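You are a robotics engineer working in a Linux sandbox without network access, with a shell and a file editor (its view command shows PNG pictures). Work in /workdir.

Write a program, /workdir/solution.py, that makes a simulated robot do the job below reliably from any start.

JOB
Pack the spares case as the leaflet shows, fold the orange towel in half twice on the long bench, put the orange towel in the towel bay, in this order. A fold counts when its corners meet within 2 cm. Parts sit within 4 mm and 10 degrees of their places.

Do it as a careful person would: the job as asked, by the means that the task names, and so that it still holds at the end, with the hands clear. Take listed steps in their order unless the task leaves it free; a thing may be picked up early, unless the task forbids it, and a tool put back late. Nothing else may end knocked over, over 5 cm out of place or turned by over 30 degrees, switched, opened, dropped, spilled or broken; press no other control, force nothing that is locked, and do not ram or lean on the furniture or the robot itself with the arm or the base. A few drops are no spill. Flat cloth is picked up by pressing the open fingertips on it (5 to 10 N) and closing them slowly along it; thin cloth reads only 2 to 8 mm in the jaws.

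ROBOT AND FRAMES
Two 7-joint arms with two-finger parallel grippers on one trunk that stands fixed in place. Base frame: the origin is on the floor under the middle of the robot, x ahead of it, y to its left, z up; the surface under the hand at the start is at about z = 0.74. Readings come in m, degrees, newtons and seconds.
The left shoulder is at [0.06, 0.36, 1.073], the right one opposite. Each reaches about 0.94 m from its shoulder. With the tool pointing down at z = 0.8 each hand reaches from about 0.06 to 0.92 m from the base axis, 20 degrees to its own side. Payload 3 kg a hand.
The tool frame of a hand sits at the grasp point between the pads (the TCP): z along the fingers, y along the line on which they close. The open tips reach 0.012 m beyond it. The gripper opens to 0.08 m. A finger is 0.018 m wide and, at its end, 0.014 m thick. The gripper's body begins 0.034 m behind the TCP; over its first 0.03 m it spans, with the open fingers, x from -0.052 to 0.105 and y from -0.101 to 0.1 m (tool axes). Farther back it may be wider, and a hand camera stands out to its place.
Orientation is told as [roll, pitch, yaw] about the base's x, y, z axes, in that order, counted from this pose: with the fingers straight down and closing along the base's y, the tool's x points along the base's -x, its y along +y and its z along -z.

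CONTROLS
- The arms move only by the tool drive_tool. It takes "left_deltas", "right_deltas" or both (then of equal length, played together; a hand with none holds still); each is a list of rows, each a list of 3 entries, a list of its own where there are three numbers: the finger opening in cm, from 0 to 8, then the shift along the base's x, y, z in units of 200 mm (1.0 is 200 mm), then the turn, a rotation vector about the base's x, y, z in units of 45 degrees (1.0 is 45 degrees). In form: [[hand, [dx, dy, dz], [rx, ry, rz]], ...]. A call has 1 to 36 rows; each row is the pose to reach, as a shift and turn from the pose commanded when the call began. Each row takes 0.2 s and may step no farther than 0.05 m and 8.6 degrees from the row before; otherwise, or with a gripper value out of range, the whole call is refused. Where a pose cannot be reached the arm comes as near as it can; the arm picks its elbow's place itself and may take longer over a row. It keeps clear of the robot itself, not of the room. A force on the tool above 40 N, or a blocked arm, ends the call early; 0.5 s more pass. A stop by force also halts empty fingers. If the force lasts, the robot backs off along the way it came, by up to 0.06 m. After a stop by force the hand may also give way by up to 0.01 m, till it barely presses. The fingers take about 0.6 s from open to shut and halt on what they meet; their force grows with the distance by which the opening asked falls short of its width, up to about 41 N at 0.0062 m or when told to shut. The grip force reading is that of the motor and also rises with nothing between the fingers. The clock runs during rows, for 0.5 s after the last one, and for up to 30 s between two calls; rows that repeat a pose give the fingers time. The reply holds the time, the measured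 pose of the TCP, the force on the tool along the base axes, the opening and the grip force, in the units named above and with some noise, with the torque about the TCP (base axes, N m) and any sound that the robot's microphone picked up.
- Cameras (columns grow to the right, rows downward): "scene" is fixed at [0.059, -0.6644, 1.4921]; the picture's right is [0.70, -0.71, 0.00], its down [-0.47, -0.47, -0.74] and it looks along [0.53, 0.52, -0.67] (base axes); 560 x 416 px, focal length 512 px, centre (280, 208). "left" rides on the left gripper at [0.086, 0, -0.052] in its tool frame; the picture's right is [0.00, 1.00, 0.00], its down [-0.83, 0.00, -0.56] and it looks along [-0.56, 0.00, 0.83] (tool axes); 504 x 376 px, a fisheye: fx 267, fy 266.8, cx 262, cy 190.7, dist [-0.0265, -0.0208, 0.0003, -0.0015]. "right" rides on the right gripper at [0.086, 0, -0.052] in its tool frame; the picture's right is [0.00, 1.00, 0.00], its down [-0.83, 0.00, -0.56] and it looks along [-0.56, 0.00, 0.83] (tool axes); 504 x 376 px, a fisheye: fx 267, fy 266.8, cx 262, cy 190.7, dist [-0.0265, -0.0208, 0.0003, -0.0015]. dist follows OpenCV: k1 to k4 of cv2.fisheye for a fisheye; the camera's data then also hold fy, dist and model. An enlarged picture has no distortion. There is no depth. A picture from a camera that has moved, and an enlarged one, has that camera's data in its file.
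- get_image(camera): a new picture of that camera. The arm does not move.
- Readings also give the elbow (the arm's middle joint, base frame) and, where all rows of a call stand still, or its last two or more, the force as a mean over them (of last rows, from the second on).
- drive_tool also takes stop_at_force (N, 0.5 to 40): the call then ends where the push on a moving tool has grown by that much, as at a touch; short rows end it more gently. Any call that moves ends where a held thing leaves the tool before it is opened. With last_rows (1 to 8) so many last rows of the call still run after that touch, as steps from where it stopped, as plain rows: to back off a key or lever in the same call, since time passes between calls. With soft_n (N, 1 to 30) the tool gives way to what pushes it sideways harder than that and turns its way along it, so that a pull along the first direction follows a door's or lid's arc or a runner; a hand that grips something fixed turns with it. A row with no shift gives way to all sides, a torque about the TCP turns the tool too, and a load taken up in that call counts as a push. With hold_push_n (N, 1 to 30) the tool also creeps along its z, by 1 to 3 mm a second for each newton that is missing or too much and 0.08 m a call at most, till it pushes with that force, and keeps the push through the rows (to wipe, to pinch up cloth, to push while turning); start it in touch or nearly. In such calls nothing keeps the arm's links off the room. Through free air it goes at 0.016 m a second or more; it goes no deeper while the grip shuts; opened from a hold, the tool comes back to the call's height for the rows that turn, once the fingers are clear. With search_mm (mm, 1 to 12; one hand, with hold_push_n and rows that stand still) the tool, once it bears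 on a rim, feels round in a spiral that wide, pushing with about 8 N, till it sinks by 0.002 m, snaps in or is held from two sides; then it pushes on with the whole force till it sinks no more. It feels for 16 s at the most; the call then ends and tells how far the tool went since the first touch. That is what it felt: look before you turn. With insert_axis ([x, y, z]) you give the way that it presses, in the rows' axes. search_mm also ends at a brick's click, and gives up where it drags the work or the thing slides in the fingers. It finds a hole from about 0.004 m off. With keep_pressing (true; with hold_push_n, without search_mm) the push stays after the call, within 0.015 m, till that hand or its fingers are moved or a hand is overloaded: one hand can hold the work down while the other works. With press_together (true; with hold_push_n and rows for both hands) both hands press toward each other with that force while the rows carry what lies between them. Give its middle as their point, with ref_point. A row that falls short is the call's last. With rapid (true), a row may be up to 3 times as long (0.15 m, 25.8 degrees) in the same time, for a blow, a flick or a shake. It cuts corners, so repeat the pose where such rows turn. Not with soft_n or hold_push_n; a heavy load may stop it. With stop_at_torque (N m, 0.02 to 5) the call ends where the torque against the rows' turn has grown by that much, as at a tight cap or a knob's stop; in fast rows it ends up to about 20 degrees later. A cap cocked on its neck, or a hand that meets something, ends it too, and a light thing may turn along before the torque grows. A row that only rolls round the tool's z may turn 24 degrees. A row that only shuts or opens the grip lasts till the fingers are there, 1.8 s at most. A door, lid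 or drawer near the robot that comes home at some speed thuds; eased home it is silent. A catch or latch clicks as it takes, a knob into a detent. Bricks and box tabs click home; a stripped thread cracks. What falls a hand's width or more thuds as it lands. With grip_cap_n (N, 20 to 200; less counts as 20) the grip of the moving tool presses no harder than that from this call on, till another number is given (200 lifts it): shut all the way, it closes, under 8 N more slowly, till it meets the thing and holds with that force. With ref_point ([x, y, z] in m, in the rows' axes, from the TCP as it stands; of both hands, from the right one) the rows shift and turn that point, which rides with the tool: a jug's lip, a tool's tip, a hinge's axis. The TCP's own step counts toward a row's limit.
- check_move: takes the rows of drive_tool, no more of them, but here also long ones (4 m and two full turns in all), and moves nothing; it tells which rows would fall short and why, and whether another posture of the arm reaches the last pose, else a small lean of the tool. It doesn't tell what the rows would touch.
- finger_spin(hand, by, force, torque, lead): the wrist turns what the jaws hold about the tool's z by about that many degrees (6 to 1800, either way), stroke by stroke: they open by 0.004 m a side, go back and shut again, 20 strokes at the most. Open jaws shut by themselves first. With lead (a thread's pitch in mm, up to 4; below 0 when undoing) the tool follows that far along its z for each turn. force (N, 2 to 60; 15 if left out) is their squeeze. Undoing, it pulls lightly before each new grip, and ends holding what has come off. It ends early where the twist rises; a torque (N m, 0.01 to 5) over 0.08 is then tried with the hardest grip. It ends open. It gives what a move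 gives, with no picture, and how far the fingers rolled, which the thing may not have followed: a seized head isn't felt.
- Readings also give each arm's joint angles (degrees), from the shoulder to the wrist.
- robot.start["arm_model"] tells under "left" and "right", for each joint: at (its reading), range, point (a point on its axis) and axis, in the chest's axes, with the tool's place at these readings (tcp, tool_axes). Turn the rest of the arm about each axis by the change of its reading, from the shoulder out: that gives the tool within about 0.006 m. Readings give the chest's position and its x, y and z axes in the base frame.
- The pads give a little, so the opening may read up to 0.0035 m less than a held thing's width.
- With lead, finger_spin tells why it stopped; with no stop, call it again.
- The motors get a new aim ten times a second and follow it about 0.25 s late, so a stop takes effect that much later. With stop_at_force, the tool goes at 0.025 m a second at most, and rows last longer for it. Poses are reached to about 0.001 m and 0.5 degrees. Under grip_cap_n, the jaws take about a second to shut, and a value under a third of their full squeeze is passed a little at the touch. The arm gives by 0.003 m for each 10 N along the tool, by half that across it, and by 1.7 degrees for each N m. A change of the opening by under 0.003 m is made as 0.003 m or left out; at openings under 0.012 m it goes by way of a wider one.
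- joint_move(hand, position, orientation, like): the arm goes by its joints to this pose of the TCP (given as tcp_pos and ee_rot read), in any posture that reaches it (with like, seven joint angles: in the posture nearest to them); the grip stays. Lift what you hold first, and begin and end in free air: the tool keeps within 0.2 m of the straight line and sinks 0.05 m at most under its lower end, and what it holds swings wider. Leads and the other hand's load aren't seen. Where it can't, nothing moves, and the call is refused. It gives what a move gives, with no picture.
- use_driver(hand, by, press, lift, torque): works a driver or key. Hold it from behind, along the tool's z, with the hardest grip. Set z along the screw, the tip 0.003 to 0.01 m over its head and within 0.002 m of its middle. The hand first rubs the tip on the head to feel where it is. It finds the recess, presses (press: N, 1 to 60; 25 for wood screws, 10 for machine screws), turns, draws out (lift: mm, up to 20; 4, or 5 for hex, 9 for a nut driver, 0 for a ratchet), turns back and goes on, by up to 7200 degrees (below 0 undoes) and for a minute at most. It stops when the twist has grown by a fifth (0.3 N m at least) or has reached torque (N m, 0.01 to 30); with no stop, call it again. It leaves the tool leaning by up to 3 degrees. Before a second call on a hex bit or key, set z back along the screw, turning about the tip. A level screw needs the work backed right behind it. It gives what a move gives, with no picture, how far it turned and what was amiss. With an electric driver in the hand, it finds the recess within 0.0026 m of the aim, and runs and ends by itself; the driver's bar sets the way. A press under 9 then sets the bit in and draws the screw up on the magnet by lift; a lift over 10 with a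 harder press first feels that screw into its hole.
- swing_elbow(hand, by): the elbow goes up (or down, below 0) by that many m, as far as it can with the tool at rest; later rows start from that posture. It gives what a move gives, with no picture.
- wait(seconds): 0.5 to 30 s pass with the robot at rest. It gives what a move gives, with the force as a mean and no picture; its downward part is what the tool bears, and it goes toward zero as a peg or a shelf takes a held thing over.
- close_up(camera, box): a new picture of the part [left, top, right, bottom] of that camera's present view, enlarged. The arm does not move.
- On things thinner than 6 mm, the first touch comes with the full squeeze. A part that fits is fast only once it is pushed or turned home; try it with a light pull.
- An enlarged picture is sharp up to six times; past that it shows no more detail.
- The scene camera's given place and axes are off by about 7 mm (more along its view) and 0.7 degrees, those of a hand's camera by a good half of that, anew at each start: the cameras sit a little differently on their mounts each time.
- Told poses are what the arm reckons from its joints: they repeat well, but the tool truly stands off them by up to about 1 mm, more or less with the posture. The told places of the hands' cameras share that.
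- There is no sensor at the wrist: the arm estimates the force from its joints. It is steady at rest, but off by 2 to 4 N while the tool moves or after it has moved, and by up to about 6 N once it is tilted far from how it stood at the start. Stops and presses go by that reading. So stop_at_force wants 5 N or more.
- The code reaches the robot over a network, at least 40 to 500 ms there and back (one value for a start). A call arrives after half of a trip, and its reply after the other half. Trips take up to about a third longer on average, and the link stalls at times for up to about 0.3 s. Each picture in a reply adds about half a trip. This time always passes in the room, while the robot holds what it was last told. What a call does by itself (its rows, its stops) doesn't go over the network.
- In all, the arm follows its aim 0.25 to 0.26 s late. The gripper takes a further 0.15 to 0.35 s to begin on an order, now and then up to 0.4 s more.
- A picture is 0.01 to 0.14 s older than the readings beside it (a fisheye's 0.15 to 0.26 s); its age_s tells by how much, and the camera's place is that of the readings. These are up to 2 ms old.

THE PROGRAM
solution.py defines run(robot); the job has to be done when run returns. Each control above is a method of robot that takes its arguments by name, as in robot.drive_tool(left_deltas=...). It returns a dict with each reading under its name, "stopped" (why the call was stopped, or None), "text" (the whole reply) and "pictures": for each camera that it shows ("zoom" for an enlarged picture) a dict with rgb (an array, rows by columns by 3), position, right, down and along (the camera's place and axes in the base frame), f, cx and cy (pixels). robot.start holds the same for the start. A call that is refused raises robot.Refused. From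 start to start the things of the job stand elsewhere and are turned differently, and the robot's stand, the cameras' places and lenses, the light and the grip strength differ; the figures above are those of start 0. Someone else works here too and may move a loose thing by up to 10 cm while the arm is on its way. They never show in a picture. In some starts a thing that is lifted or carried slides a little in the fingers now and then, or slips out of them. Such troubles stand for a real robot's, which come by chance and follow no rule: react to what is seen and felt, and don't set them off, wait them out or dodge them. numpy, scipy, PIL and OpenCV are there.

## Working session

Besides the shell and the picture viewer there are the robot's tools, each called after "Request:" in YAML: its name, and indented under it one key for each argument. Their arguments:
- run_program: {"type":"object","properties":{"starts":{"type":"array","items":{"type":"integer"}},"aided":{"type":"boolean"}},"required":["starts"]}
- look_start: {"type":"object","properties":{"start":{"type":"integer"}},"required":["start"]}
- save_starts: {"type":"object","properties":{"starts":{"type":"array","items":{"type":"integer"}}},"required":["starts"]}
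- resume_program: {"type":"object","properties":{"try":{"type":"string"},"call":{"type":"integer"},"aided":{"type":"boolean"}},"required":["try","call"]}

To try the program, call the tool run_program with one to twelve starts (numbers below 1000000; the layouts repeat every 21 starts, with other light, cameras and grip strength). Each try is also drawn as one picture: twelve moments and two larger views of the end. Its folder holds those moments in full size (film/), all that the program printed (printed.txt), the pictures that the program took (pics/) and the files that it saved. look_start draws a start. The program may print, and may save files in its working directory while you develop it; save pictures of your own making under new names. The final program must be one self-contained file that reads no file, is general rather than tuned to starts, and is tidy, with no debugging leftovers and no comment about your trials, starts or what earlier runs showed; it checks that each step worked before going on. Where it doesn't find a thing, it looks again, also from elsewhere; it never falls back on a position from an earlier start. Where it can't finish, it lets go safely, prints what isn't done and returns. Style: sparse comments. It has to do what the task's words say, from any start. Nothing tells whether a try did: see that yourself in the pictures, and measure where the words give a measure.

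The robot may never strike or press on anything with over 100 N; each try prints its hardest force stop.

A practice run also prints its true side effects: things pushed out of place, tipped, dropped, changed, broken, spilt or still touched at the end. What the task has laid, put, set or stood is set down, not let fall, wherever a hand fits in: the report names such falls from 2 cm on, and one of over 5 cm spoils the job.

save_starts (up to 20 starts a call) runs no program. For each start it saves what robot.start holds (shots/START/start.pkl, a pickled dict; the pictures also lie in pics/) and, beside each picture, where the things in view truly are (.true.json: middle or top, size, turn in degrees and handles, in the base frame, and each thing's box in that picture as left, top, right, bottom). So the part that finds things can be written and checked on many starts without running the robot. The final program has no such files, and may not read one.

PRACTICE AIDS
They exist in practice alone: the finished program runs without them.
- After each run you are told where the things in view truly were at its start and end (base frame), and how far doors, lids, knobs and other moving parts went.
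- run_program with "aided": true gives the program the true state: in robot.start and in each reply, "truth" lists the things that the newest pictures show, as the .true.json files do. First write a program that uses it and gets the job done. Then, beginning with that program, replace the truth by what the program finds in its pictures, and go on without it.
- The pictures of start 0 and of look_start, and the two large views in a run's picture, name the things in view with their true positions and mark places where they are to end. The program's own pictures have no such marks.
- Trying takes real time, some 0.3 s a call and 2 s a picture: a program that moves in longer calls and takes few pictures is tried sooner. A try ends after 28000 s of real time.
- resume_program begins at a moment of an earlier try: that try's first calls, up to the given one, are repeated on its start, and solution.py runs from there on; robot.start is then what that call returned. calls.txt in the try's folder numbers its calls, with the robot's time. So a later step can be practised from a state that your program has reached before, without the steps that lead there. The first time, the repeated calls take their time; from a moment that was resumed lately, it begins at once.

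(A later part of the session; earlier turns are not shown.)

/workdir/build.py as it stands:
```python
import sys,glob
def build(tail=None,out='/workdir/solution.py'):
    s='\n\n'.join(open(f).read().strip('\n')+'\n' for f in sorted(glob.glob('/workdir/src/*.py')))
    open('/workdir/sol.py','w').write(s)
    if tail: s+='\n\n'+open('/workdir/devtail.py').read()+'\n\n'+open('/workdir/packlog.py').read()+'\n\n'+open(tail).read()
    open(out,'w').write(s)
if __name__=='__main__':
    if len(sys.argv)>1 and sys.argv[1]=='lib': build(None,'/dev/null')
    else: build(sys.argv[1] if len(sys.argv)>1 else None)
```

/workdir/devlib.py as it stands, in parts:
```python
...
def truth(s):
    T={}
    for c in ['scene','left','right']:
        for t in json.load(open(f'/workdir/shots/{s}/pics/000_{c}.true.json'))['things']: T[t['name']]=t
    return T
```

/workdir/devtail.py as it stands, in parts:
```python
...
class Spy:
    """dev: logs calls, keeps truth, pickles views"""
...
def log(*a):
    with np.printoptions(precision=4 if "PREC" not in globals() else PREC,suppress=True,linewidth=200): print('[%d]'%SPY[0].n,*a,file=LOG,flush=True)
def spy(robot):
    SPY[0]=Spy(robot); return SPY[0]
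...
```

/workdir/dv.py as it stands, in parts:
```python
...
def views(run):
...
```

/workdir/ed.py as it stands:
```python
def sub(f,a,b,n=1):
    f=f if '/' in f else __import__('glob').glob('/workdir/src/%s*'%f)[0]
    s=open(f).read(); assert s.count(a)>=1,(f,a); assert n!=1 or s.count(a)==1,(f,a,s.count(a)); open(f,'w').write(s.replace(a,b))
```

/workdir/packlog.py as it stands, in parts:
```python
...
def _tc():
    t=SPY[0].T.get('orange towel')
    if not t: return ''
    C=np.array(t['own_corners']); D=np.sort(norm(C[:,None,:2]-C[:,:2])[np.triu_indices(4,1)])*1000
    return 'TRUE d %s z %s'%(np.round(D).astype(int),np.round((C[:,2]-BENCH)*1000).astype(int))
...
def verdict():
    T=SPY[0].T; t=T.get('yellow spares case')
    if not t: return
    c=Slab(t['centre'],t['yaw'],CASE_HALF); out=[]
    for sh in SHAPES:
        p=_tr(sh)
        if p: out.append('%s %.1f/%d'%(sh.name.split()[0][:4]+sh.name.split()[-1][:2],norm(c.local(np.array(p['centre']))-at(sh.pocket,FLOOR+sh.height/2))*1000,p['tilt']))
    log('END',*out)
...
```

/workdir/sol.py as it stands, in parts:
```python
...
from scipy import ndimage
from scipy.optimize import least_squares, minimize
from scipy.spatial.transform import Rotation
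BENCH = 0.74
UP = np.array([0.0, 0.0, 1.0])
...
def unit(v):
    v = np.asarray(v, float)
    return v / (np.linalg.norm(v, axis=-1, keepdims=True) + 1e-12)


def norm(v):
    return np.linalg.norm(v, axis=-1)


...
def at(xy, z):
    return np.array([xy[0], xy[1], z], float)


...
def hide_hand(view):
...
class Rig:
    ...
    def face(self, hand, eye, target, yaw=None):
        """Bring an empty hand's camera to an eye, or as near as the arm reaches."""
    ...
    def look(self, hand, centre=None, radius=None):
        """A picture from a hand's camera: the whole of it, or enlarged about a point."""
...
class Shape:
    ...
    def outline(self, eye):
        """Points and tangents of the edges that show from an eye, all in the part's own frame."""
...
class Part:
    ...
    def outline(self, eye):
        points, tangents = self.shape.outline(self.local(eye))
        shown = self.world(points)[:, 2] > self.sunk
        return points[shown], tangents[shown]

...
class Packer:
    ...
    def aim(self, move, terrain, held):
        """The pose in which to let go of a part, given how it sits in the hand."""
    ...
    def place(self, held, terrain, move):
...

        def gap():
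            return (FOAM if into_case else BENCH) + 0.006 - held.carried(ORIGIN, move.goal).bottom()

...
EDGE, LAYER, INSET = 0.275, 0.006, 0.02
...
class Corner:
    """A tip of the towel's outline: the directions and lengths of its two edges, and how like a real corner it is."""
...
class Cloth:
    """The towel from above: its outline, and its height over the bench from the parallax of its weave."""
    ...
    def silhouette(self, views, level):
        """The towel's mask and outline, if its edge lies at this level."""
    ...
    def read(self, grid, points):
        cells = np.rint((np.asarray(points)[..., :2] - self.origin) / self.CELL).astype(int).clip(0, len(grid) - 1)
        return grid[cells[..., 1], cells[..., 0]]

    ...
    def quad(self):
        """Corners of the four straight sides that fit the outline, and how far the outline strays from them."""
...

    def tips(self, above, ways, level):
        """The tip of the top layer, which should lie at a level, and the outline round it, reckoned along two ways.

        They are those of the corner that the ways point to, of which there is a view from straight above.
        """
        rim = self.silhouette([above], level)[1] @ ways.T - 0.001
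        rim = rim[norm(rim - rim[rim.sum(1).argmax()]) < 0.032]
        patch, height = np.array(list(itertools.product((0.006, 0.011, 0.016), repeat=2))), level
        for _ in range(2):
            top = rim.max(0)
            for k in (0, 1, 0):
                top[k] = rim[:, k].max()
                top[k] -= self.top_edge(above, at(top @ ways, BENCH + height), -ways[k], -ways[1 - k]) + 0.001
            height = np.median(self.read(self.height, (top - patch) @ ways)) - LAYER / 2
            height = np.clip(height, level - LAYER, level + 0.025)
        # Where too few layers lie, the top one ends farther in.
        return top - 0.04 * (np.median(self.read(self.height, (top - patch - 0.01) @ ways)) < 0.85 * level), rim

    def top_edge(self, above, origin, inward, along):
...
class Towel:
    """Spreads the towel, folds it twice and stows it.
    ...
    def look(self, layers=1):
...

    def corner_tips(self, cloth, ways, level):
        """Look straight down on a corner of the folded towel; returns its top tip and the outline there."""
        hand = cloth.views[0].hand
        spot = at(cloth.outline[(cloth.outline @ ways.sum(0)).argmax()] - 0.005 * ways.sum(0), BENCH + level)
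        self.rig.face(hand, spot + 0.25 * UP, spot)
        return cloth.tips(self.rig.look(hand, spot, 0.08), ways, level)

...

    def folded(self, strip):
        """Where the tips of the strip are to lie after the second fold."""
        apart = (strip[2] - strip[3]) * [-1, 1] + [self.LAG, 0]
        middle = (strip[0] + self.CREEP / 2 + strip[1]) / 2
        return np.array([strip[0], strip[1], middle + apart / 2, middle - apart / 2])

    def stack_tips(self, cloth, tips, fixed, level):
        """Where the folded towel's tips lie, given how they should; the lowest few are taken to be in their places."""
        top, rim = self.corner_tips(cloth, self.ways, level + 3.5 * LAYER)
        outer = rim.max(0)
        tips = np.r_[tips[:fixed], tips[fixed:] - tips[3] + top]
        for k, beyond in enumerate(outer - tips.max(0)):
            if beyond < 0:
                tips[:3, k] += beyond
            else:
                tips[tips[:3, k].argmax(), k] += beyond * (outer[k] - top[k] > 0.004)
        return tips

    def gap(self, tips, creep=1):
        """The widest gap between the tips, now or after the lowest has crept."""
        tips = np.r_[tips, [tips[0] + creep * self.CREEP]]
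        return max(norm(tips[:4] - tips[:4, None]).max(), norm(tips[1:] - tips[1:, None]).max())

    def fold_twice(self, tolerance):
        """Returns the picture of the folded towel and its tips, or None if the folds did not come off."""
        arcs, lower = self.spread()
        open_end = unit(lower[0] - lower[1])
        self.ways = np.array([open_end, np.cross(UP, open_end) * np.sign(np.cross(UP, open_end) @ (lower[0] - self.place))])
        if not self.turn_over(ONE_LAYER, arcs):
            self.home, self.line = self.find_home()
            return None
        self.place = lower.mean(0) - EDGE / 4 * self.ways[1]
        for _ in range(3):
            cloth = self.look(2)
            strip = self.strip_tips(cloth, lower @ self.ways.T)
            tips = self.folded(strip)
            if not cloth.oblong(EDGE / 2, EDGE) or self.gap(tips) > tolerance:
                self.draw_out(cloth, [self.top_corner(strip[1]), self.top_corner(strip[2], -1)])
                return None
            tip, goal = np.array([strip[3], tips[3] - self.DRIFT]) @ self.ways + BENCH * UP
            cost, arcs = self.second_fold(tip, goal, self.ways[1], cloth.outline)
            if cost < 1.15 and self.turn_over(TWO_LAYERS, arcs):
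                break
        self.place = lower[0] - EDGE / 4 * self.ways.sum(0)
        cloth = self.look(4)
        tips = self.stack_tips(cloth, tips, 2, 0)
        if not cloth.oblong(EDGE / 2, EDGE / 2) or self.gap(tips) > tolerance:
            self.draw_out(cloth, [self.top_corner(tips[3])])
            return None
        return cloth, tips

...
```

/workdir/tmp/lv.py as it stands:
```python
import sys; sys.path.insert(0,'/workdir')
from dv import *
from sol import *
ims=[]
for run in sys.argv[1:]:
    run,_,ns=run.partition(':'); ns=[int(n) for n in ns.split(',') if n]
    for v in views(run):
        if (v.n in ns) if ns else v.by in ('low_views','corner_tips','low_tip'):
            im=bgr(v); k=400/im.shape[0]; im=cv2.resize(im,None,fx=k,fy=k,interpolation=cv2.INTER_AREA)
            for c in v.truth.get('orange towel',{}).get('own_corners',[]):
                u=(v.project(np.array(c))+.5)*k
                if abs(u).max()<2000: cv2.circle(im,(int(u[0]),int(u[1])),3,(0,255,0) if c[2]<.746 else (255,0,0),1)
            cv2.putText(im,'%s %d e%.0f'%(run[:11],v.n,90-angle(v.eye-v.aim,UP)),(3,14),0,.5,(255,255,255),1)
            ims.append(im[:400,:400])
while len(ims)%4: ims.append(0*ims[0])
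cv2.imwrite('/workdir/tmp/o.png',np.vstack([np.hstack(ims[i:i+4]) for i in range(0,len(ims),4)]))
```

```bash
cd /workdir; grep -v unwind runs/102_start9/log.txt | cut -c1-200
```

```text
[15] HOME (array([ 0.54 , -0.004,  0.74 ]), np.float64(90.0))
[22] LOOK 1 t=285 [0.606 0.006] sides [274 277 269 275] stray 5 TRUE d [267 270 272 277 382 386] z [6 4 5 5]
[22]   plan cost 0.87 way -180 end 91
[22]   FLAT sil-true [[2, -1], [1, 0]]
[22]   ARC ['l', 'r'] camera v -0 pitch 0 roll 33
[28]   lift True [('l', [0.718, 0.116], 0.0032), ('r', [0.719, -0.102], 0.0046)]
[39] LOOK 2 t=326 [0.54  0.008] sides [274 135 284 140] stray 5 TRUE d [ 17  23 253 255 273 275] z [ 9  4  3 24]
[43]   STRIP est [[0, -17], [22, -2]] gap 17.0 TRUE [[2, -17], [20, -12]] A moved [[0, 0], [-1, 2]] err [[-1, -2], [-2, -2], [2, 10], [0, -1]]
[43]   ARC ['l'] camera v 1 pitch -22 roll 38
[46]     ph _mb2 A [0, 0] B [0, 0] | tcp->B' [-2, 50] A' [-23, 61] z [4, 9, 23, 3] g 59.9 tcp z 30 
[47]     ph turn_over A [-6, 1] B [-7, 1] | tcp->B' [-24, 44] A' [-40, 41] z [4, 9, 9, 3] g 10.5 tcp z 20 
[48]     ph _mb2 A [-5, 1] B [-5, 1] | tcp->B' [-20, 46] A' [-32, 45] z [4, 9, 33, 13] g 7.8 tcp z 41 
[48]   lift True [('l', [0.532, -0.107], 0.0078)]
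[49]     ph _mb2 A [-5, 1] B [-5, 1] | tcp->B' [-19, 46] A' [-33, 47] z [4, 9, 69, 47] g 7.6 tcp z 76 
[50]     ph _mb2 A [-5, 1] B [-5, 1] | tcp->B' [-15, 50] A' [-31, 49] z [4, 9, 93, 68] g 7.6 tcp z 98 
[51]     ph _mb2 A [-5, 1] B [-5, 1] | tcp->B' [-12, 50] A' [-31, 50] z [4, 9, 102, 75] g 7.6 tcp z 106 
[52]     ph _mb2 A [-5, 1] B [-5, 1] | tcp->B' [-12, 50] A' [-35, 50] z [4, 9, 95, 70] g 7.3 tcp z 98 
[53]     ph _mb2 A [-4, 1] B [-5, 1] | tcp->B' [-9, 51] A' [-37, 49] z [4, 9, 72, 48] g 7.3 tcp z 75 
[54]     ph _mb2 A [-4, 1] B [-5, 1] | tcp->B' [-8, 52] A' [-43, 47] z [4, 9, 42, 28] g 7.3 tcp z 44 
[55]     ph _to2 A [-4, 2] B [-5, 1] | tcp->B' [26, 47] A' [23, 60] z [5, 9, 43, 41] g 50.2 tcp z 54 
[56]     ph _mb2 A [-4, 2] B [-5, 1] | tcp->B' [41, 46] A' [30, 61] z [5, 9, 5, 11] g 50.2 tcp z 124 
[64] LOOK 4 t=383 [0.541 0.089] sides [144 139 145 144] stray 11 TRUE d [18 19 19 19 27 36] z [ 9  5 11  5]
[66]   STACK est [[0, -17], [22, -5], [13, -3]] gap 25.0 25.0 TRUE [[1, -18], [28, -23], [17, -8]] gap 36.2 A'-aim [13, 4] A moved [-3, 4]
[66] FOLDED t=387
[70]   lift True [('r', [0.514, 0.074], 0.0151)]
[80] LOOK 4 t=428 [ 0.53  -0.467] sides [140 161 130 156] stray 12 TRUE d [ 4 14 15 21 22 25] z [14  8 19 13]
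[80]   in_bay True
[82]   STACK est [[-4, -15], [21, -3], [9, 1]] gap 27.2 27.2 TRUE [[-2, -13], [19, -17], [4, 0]] gap 25.3
[82]   in_bay True
[82]   put_away True
[82] END towel TRUE d [ 4 14 15 21 22 25] z [14  8 19 13] t 431.6 real 270.7566430568695 rss 276444
```

```bash
cd /workdir && python3 tmp/lv.py 102_start9 100_start9; cat tmp/mk3.py tmp/c4.py
```

```text
import sys; sys.path.insert(0,'/workdir')
from dv import *
from sol import *
import os
out='/workdir/tmp/ds'; os.makedirs(out,exist_ok=True)
for run in sorted(glob.glob('/workdir/runs/*')):
    k=int(os.path.basename(run)[:3])
    if k<int(sys.argv[1]) or not os.path.exists(run+'/views.pkl') or not os.path.getsize(run+'/views.pkl'): continue
    try: V=[v for v in views(run) if v.by=='look']
    except Exception as e: continue
    for i in range(0,len(V)-2,3):
        vs=V[i:i+3]; T=vs[2].truth.get('orange towel')
        if not T or vs[0].radius not in (.2,.15): continue
        C=np.array(T['own_corners']); D=np.sort(norm(C[:,None,:2]-C[:,:2])[np.triu_indices(4,1)])
        kind='stack' if D[-1]<.08 else 'strip' if D[1]<.08 and D[2]>.22 else None
        if not kind: continue
        for v in vs: hide_hand(v); v.maps={}
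        c=Cloth(vs,vs[0].aim,.0042*(2 if kind=='strip' else 4))
        for v in vs: v.maps={}; v.data=None; v.truth=None
        pickle.dump((kind,c,C,np.array(T['centre'])),open('%s/%s_%d.pkl'%(out,os.path.basename(run),vs[2].n),'wb')); print(os.path.basename(run),vs[2].n,kind,np.round(D*1000))
import sys; sys.path.insert(0,'/workdir')
from dv import *
ims=[];labs=[]
for a in sys.argv[1:]:
    for v in views(a):
        if v.by=='corner_tips':
            ims.append(topview(v,v.aim,.06,330)); labs.append('%s %d'%(a,v.n))
mont(ims,'/workdir/tmp/o.png',4,1,labs)
```

View /workdir/tmp/o.png

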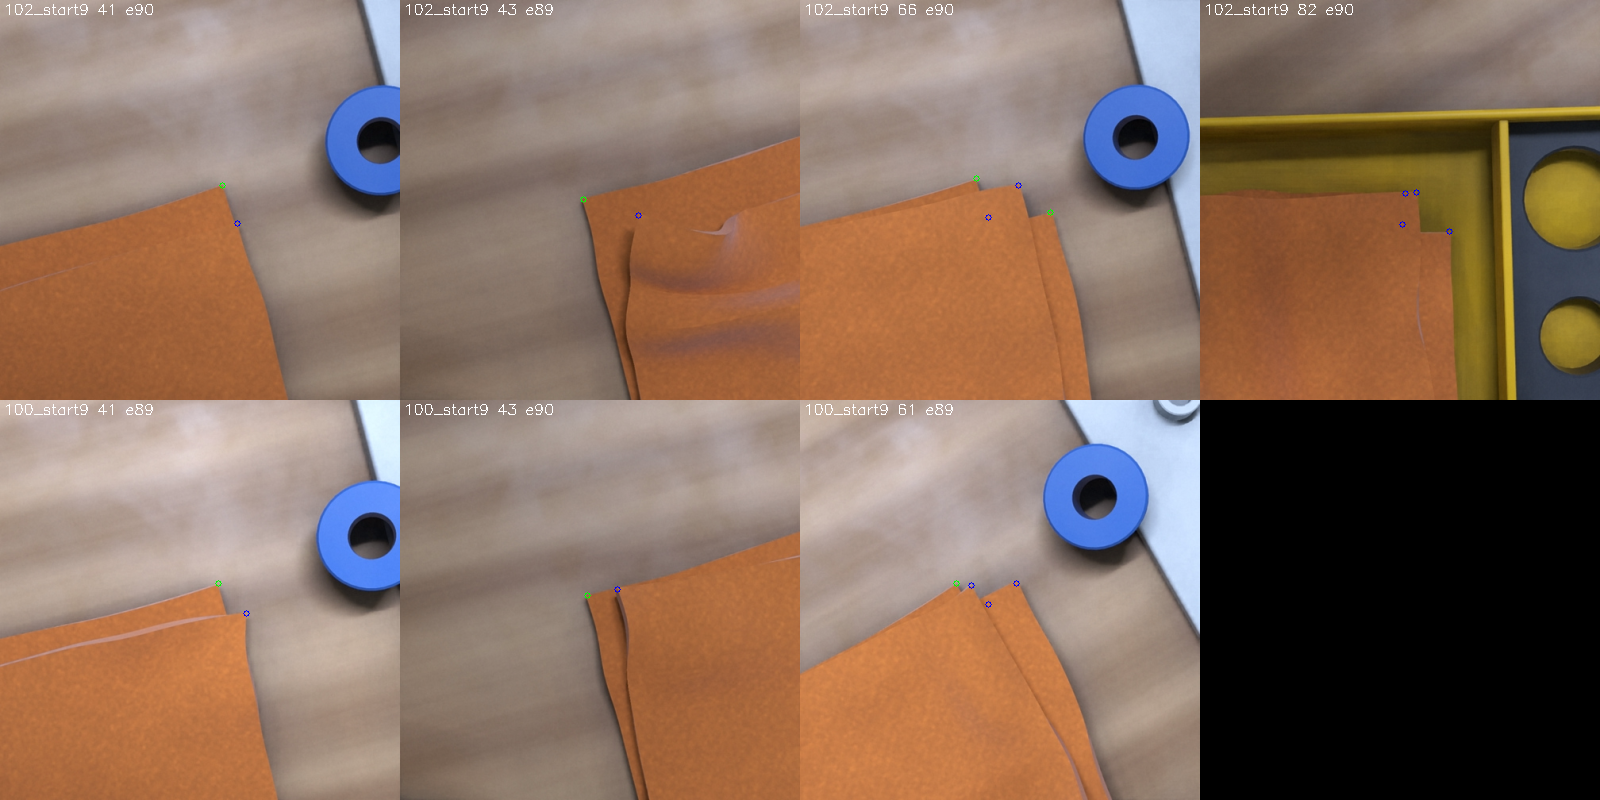

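```bash
cd /workdir && cp src/60_cloth.py tmp/60_cloth_v102.py && cp src/70_towel.py tmp/70_towel_v102.py && python3 - <<'E'
from ed import sub
sub('60','''    def tips(self, above, ways, level):
        """The tip of the top layer, which should lie at a level, and the outline round it, reckoned along two ways.

        They are those of the corner that the ways point to, of which there is a view from straight above.
        """
        rim = self.silhouette([above], level)[1] @ ways.T - 0.001
        rim = rim[norm(rim - rim[rim.sum(1).argmax()]) < 0.032]
        patch, height = np.array(list(itertools.product((0.006, 0.011, 0.016), repeat=2))), level
''','''    def tips(self, above, ways, level, expected):
        """The tips at the corner that two ways point to, reckoned along them, from the lowest to the topmost.

        There is a view from straight above, and the top layer should lie at a level. Tips that stick out are measured;
        the others are taken to be where they are expected, which may depend on the top one.
        """
        rim = self.silhouette([above], level)[1] @ ways.T
        near = norm(rim - rim[rim.sum(1).argmax()])
        bulge = sum(unit(rim - np.roll(rim, k, axis=0)) for k in (3, -3)).sum(1)
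        shown = rim[(bulge > 0.9) & (bulge == ndimage.maximum_filter1d(bulge, 5, mode="wrap")) & (near < 0.04)] + 0.001
        rim = np.r_[rim[near < 0.032] - 0.001, shown]
        top, outer = self.top_tip(above, ways, level, rim), rim.max(0)
        own = norm(shown - top) < 0.0055
        if own.any():
            top = shown[norm(shown - top).argmin()]
        lower = np.minimum(expected(top), outer)
        for i, k in zip(*linear_sum_assignment(norm(lower[:, None] - shown[~own]) ** 2)):
            lower[i] = shown[~own][k]
        for k in np.nonzero(outer > np.maximum(top + 0.004, lower.max(0) + 0.002))[0]:
            lower[lower[:, k].argmax(), k] = outer[k]
        return np.r_[lower, [top]]

    def top_tip(self, above, ways, level, rim):
        patch, height = np.array(list(itertools.product((0.006, 0.011, 0.016), repeat=2))), level
''')
sub('60','< 0.85 * level), rim\n','< 0.85 * level)\n')
sub('00','from scipy.optimize import least_squares, minimize','from scipy.optimize import least_squares, linear_sum_assignment, minimize')
s=open('src/70_towel.py').read()
a=s.index('    def corner_tips'); b=s.index('    def folded(')
s=s[:a]+'''    def corner_tips(self, cloth, ways, level, expected):
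        """Look straight down on the corner that two ways point to; returns its tips."""
        hand = cloth.views[0].hand
        spot = at(cloth.outline[(cloth.outline @ ways.sum(0)).argmax()] - 0.005 * ways.sum(0), BENCH + level)
        self.rig.face(hand, spot + 0.25 * UP, spot)
        return cloth.tips(self.rig.look(hand, spot, 0.08), ways, level, expected)

    def top_corner(self, tip, inset, sign=1):
        ways = self.ways * [[-sign], [-1]]
        return Corner(tip @ self.ways + inset * ways.sum(0), ways)

    def strip_tips(self, cloth, lower):
        """Where the strip's four tips lie, given where the lower ones were."""
        stay, move = (self.corner_tips(cloth, self.ways * np.c_[sign], 1.5 * LAYER, lambda top: [tip * sign]) * sign
                      for tip, sign in zip(lower, ([1, 1], [-1, 1])))
        return np.r_[stay, move[::-1]]

'''+s[b:]
a=s.index('        top, rim = self.corner_tips(cloth, self.ways, level + 3.5'); b=s.index('    def gap(')
s=s[:a]+'''        return self.corner_tips(cloth, self.ways, level + 3.5 * LAYER,
                                lambda top: np.r_[tips[:fixed], tips[fixed:3] - tips[3] + top])

'''+s[b:]
s=s.replace('[self.top_corner(strip[1]), self.top_corner(strip[2], -1)]','[self.top_corner(strip[1], 0.004), self.top_corner(strip[2], 0.004, -1)]')
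s=s.replace('self.top_corner(tips[3])','self.top_corner(tips[3], 0.011)')
open('src/70_towel.py','w').write(s)
E
python3 build.py lib
cat > tmp/mk4.py <<'E'
import sys; sys.path.insert(0,'/workdir')
from dv import *
from sol import *
import os
out='/workdir/tmp/ds2'; os.makedirs(out,exist_ok=True)
for run in sorted(glob.glob('/workdir/runs/*')):
    k=int(os.path.basename(run)[:3])
    if k<int(sys.argv[1]) or not os.path.exists(run+'/views.pkl') or not os.path.getsize(run+'/views.pkl'): continue
    V=[v for v in views(run) if v.by in('look','corner_tips')]
    for i,v in enumerate(V):
        if v.by!='corner_tips' or V[i-1].by!='look': continue
        vs=V[i-3:i]; ab=[v]+[w for w in V[i+1:i+2] if w.by=='corner_tips']; T=ab[-1].truth.get('orange towel')
        if not T: continue
        C=np.array(T['own_corners']); kind='strip' if len(ab)==2 else 'stack'
        for w in vs+ab: hide_hand(w); w.maps={}
        c=Cloth(vs,vs[0].aim,.0042*(2 if kind=='strip' else 4))
        for w in vs+ab: w.maps={}; w.data=None; w.truth=None
        pickle.dump((kind,c,C,ab),open('%s/%s_%d.pkl'%(out,os.path.basename(run),v.n),'wb'))
E
cat > tmp/ev3.py <<'E'
import sys; sys.path.insert(0,'/workdir')
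from dv import *
from sol import *
import os
mm=lambda a: np.round(np.asarray(a)*1000).astype(int).tolist()
def cases(pat='*'):
    for f in sorted(glob.glob('/workdir/tmp/ds2/%s.pkl'%pat)):
        kind,c,C,ab=pickle.load(open(f,'rb')); name=os.path.basename(f)[:-4].replace('start','')
        q=c.quad()[0]; e=unit(unit(q[1]-q[0])+unit(q[2]-q[3])); ax=np.array([e,np.cross(UP,e)])
        for v in ab:
            P=C[np.argsort(norm((C-v.aim)[:,:2]))[:2 if kind=='strip' else 4]]; ways=ax*np.sign(ax@(v.aim-c.centre))[:,None]
            yield name,kind,c,v,ways,P[np.argsort(P[:,2])],v.aim[2]-BENCH
if __name__=='__main__':
    for name,kind,c,v,ways,P,lv in cases(*sys.argv[1:]):
        T=P@ways.T; r=c.tips(v,ways,lv,lambda top: T[:-1]+.0)
        print(name,kind,'true',mm(T-T[0]),'est',mm(r-T[0]),'z',mm(P[:,2]-BENCH))
E
python3 tmp/mk4.py 100; python3 tmp/ev3.py
```

```text
100_9_41 strip true [[0, 0], [-15, 8]] est [[-1, -1], [-15, 7]] z [5, 8]
100_9_41 strip true [[0, 0], [-1, -13]] est [[-1, 1], [-2, -15]] z [3, 12]
100_9_61 stack true [[0, 0], [-15, 9], [-12, 24], [-5, 6]] est [[-1, 0], [-15, 9], [-11, 23], [-1, 0]] z [5, 8, 9, 24]
101_9_41 strip true [[0, 0], [-16, 6]] est [[-1, 0], [-17, 7]] z [6, 8]
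101_9_41 strip true [[0, 0], [-7, -8]] est [[0, 0], [-8, -8]] z [3, 14]
102_9_41 strip true [[0, 0], [-17, 2]] est [[-1, 0], [-18, 0]] z [4, 9]
102_9_41 strip true [[0, 0], [-12, -20]] est [[1, 0], [-2, -23]] z [3, 24]
102_9_66 stack true [[0, 0], [22, -29], [4, -27], [15, -11]] est [[1, -1], [21, -30], [4, -27], [15, -12]] z [5, 5, 9, 11]
102_9_82 stack true [[0, 0], [-19, 17], [-13, -3], [0, 4]] est [[0, 0], [-19, 17], [-13, -3], [0, 4]] z [8, 13, 14, 19]
```

```bash
cd /workdir && cat > exp_g1.py <<'E'
LIMIT=1100
_get=Spy.__getattr__
def _limited(s,name):
    if s.__dict__.get('time',0)>LIMIT: raise SystemExit('dev limit')
    return _get(s,name)
Spy.__getattr__=_limited
_ft,_pa=Towel.fold_twice,Towel.put_away
Towel.fold_twice=lambda s,tol: _ft(s,.025)
Towel.put_away=lambda s,c,t,tol: _pa(s,c,t,0)
_run=run
def run(robot):
    import resource
    robot=spy(robot)
    try: _run(robot)
    finally: verdict(); log('END towel',_tc(),'t',robot.time,'real',time.time()-T0,'rss',resource.getrusage(0).ru_maxrss,'started',time.strftime('%H:%M',time.gmtime(T0)))
E
python3 build.py exp_g1.py; timeout 500 python3 tmp/p1.py 2 5 6 7 2>&1 | tail -50 | cut -c1-160
```

```text
Traceback (most recent call last):
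  File "/workdir/tmp/p1.py", line 7, in <module>
    site=S[s][1]; site.parts={sh:Part(sh,*F[s][sh.name]) for sh in SHAPES}; line=[]; t=time.time()
         ~^^^
KeyError: 2
```

```bash
cd /workdir && cat tmp/p1.py; timeout 500 python3 tmp/p1.py 2>&1 | tail -50 | cut -c1-220
```

```text
import sys; sys.path.insert(0,'/workdir')
from dv import *
from sol import *
import time
F=pickle.load(open('tmp/found.pkl','rb')); S=pickle.load(open('tmp/sites.pkl','rb')); tot=0; N=0
for s in ([int(a) for a in sys.argv[1:]] or LAYOUTS):
    site=S[s][1]; site.parts={sh:Part(sh,*F[s][sh.name]) for sh in SHAPES}; line=[]; t=time.time()
    for sh in SHAPES:
        w=sh.name.split()[-1][:4] if sh.key!='orange' else 'seal'; w+=':'
        for k in range(4):
            part=site.parts[sh]
            if sh.key=='blue' and part.tilt()>90: part=Part(sh,part.centre,part.axes@lean(180))
            m=plan_move(site,Terrain(site,sh),part,[]); N+=1
            if not m: w+='NONE(%.0f)<<<'%part.tilt(); site.parts[sh]=site.seat(sh); break
            new=part.carried(m.pose,m.goal); site.parts[sh]=new; done=site.case.distance(new.centre)<0
            phi=angle(m.hold.R[0][:,2],-UP)*np.sign(m.hold.R[0][2,0])
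            w+='%s%+.0f/%.2f'%(m.hand[0].upper(),phi,m.cost%1 if 0 else m.cost)+('d%d'%round((new.bottom()-FLOOR)*1000) if done and new.bottom()>FLOOR+.001 else '')+('' if done else '>')
            if len(sys.argv)>1: print(sh.name,m.hand,np.round(m.hold.p[0]*1000+[0,0,sh.height*500]),np.round(m.pose[0],3),round(yaw_and_tilt(m.pose[1])[0]),np.round(m.goal[0],3),round(yaw_and_tilt(m.goal[1])[0]), round(wrap(yaw_and_tilt(m.goal[1])[0]-site.case.yaw)))
            if done: site.parts[sh]=site.seat(sh); break
        line.append(w)
    print(s,' '.join(line),'%.1fs'%(time.time()-t))
print(N)
0 spoo:R+0/0.53d8 seal:R+70/1.64>R+0/0.00 pot:R+12/0.52d8 mout:L-35/0.78>R+0/0.11 beac:R-12/0.65 bott:R-24/0.53 inse:R+0/0.18d6 stop:R+0/0.02 nipp:R-12/0.66 batt:R-12/0.11 5.7s
1 spoo:R+0/0.55d8 seal:L-90/0.20>L-40/0.18>R+0/0.00 pot:R+0/0.41d8 mout:R+0/0.17 beac:R+0/0.00 bott:L+90/0.19>L+70/0.16>R+0/0.00 inse:L+55/0.44>R+0/0.28d6 stop:L-75/0.19>L-40/0.31>R+0/0.16 nipp:R+0/0.32 batt:R-24/0.23 13
3 spoo:R+0/0.60d8 seal:R+24/0.27 pot:R+35/0.91d8 mout:L+62/0.97>R+24/0.33d3 beac:R-24/0.22 bott:R+0/0.00 inse:R+55/0.38>R+0/0.27d6 stop:R-12/0.30d6 nipp:L+0/0.03>R+12/0.44 batt:R-12/0.11 4.4s
4 spoo:R+0/0.80d8 seal:R+35/0.56 pot:R-24/0.53d6 mout:L+0/0.07>R-12/0.22 beac:R+0/0.00 bott:R+35/1.14 inse:R+0/0.20d6 stop:L-125/0.76>L-40/0.30>R+0/0.17 nipp:R+35/1.00d6 batt:R-24/0.22 4.3s
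5 spoo:R+0/0.53d8 seal:R+0/0.00 pot:R-12/0.50d8 mout:R-24/0.31d3 beac:R-12/0.17 bott:R-24/0.20 inse:R+55/0.43>R+0/0.18d6 stop:R+0/0.01 nipp:R+0/0.30 batt:L+70/0.34>R+0/0.00 5.2s
6 spoo:R+24/0.83d8 seal:R+0/0.00 pot:R+0/0.41d8 mout:L+70/0.73>R+0/0.05 beac:R-24/0.20 bott:R-24/0.21 inse:L-30/0.32>R+0/0.18d6 stop:R+0/0.03 nipp:R+0/0.30 batt:R+0/0.00 3.9s
7 spoo:R+0/0.53d8 seal:R-12/0.12 pot:L+0/0.04>R+0/0.41d8 mout:R+0/0.04 beac:R+35/0.36 bott:R-12/0.11 inse:R-12/0.34d8 stop:R-12/0.22d3 nipp:R-24/0.73 batt:R+35/0.44 3.9s
8 spoo:R+24/1.06d8 seal:R+0/0.00 pot:R+0/0.45d8 mout:R-12/0.59 beac:R-12/0.10 bott:R+0/0.00 inse:R+0/0.18d6 stop:R+0/0.02 nipp:R+0/0.30 batt:R+0/0.00 4.0s
9 spoo:R+0/0.54d8 seal:R+0/0.00 pot:R+12/0.52d8 mout:L-75/0.80>L-40/0.65>R+0/0.04 beac:R+35/0.39 bott:L+0/0.03>R+0/0.00 inse:R+24/0.54d6 stop:R+24/0.36d3 nipp:R-90/0.81>R-40/0.90>R+0/0.30 batt:L+0/0.03>R+0/0.00 7.5s
10 spoo:R+0/0.54d8 seal:R+70/0.61>R+0/0.00 pot:R+0/0.41d8 mout:L+62/1.03>R+0/0.03 beac:R+0/0.00 bott:L+70/0.14>R+0/0.00 inse:R+0/0.22d6 stop:R+0/0.01 nipp:R+0/0.30 batt:L+90/0.56>L+70/0.42>R+0/0.00 8.7s
11 spoo:R+0/0.53d8 seal:R+0/0.09 pot:R-12/0.51d8 mout:R+0/0.07 beac:R+70/0.24>R+0/0.00 bott:R+0/0.00 inse:L+90/0.12>R+55/0.51>R+0/0.18d6 stop:R+0/0.01 nipp:R+0/0.30 batt:R-24/0.27 5.7s
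12 spoo:R+0/0.62d8 seal:R+0/0.01 pot:R+0/0.47d8 mout:R+0/0.02 beac:R+62/0.57>R+0/0.00 bott:R+0/0.00 inse:R+0/0.18d6 stop:R-24/0.30d3 nipp:L-90/0.58>R-40/0.96>R+0/0.30 batt:R-40/0.41>R+0/0.00 7.7s
13 spoo:R+0/0.54d8 seal:R+0/0.06 pot:R+0/0.48d8 mout:R+0/0.06 beac:R-24/0.23 bott:R-24/0.62 inse:L+0/0.04>R+0/0.19d6 stop:R-40/0.15>R+0/0.01 nipp:R+90/0.58>R+55/0.80>R+0/0.30 batt:R-24/0.30 5.5s
14 spoo:R+24/0.58d8 seal:R+0/0.00 pot:R+0/0.42d8 mout:R+0/0.08 beac:R+0/0.07 bott:R+0/0.00 inse:R+0/0.23d6 stop:R+90/0.22>R+55/0.18>R+0/0.01 nipp:R+0/0.41 batt:R+0/0.00 5.8s
15 spoo:R+0/0.55d8 seal:R+55/0.15>R+12/0.11 pot:R-24/0.58d6 mout:R+0/0.43 beac:R+35/0.36 bott:R+0/0.00 inse:R+0/0.18d6 stop:R+0/0.01 nipp:R+0/0.30 batt:R+0/0.00 4.7s
16 spoo:R+0/0.53d8 seal:R+0/0.00 pot:R+0/0.45d8 mout:R+0/0.02 beac:L+70/0.25>R+0/0.00 bott:R+0/0.00 inse:R-35/0.47>R+0/0.18d6 stop:L-35/0.20>R+0/0.01 nipp:R+0/0.30 batt:R+0/0.00 5.1s
17 spoo:R+0/0.53d8 seal:R+0/0.00 pot:R+0/0.41d8 mout:L+30/0.31>R+0/0.20 beac:R+0/0.06 bott:R-12/0.10 inse:L+90/0.13>L+55/0.50>R-12/0.46d8 stop:R-12/0.20 nipp:R+12/0.44 batt:L+70/0.41>R+0/0.09 7.0s
18 spoo:R+24/0.58d8 seal:R-12/0.11 pot:R+0/0.45d8 mout:R+12/0.32 beac:R-12/0.10 bott:R-24/0.23 inse:L-35/0.58>R+12/0.35d8 stop:R+0/0.17 nipp:R-12/0.50 batt:R+0/0.00 4.5s
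19 spoo:R+0/0.53d8 seal:R+0/0.00 pot:R-12/0.52d8 mout:R+0/0.13 beac:R-12/0.20 bott:R+0/0.02 inse:L+55/0.47>R+0/0.42d6 stop:R-12/0.26 nipp:L-90/0.60>R-40/0.92>R+0/0.40 batt:R-12/0.11 5.8s
20 spoo:R+0/0.57d8 seal:L-35/0.17>R+0/0.05 pot:R+0/0.44d8 mout:R+24/0.32d3 beac:R+12/0.10 bott:R+12/0.10 inse:R-12/0.38d8 stop:L-125/1.49>L-40/0.32>R-12/0.20 nipp:R-12/0.44 batt:R+12/0.11 6.3s
259
```

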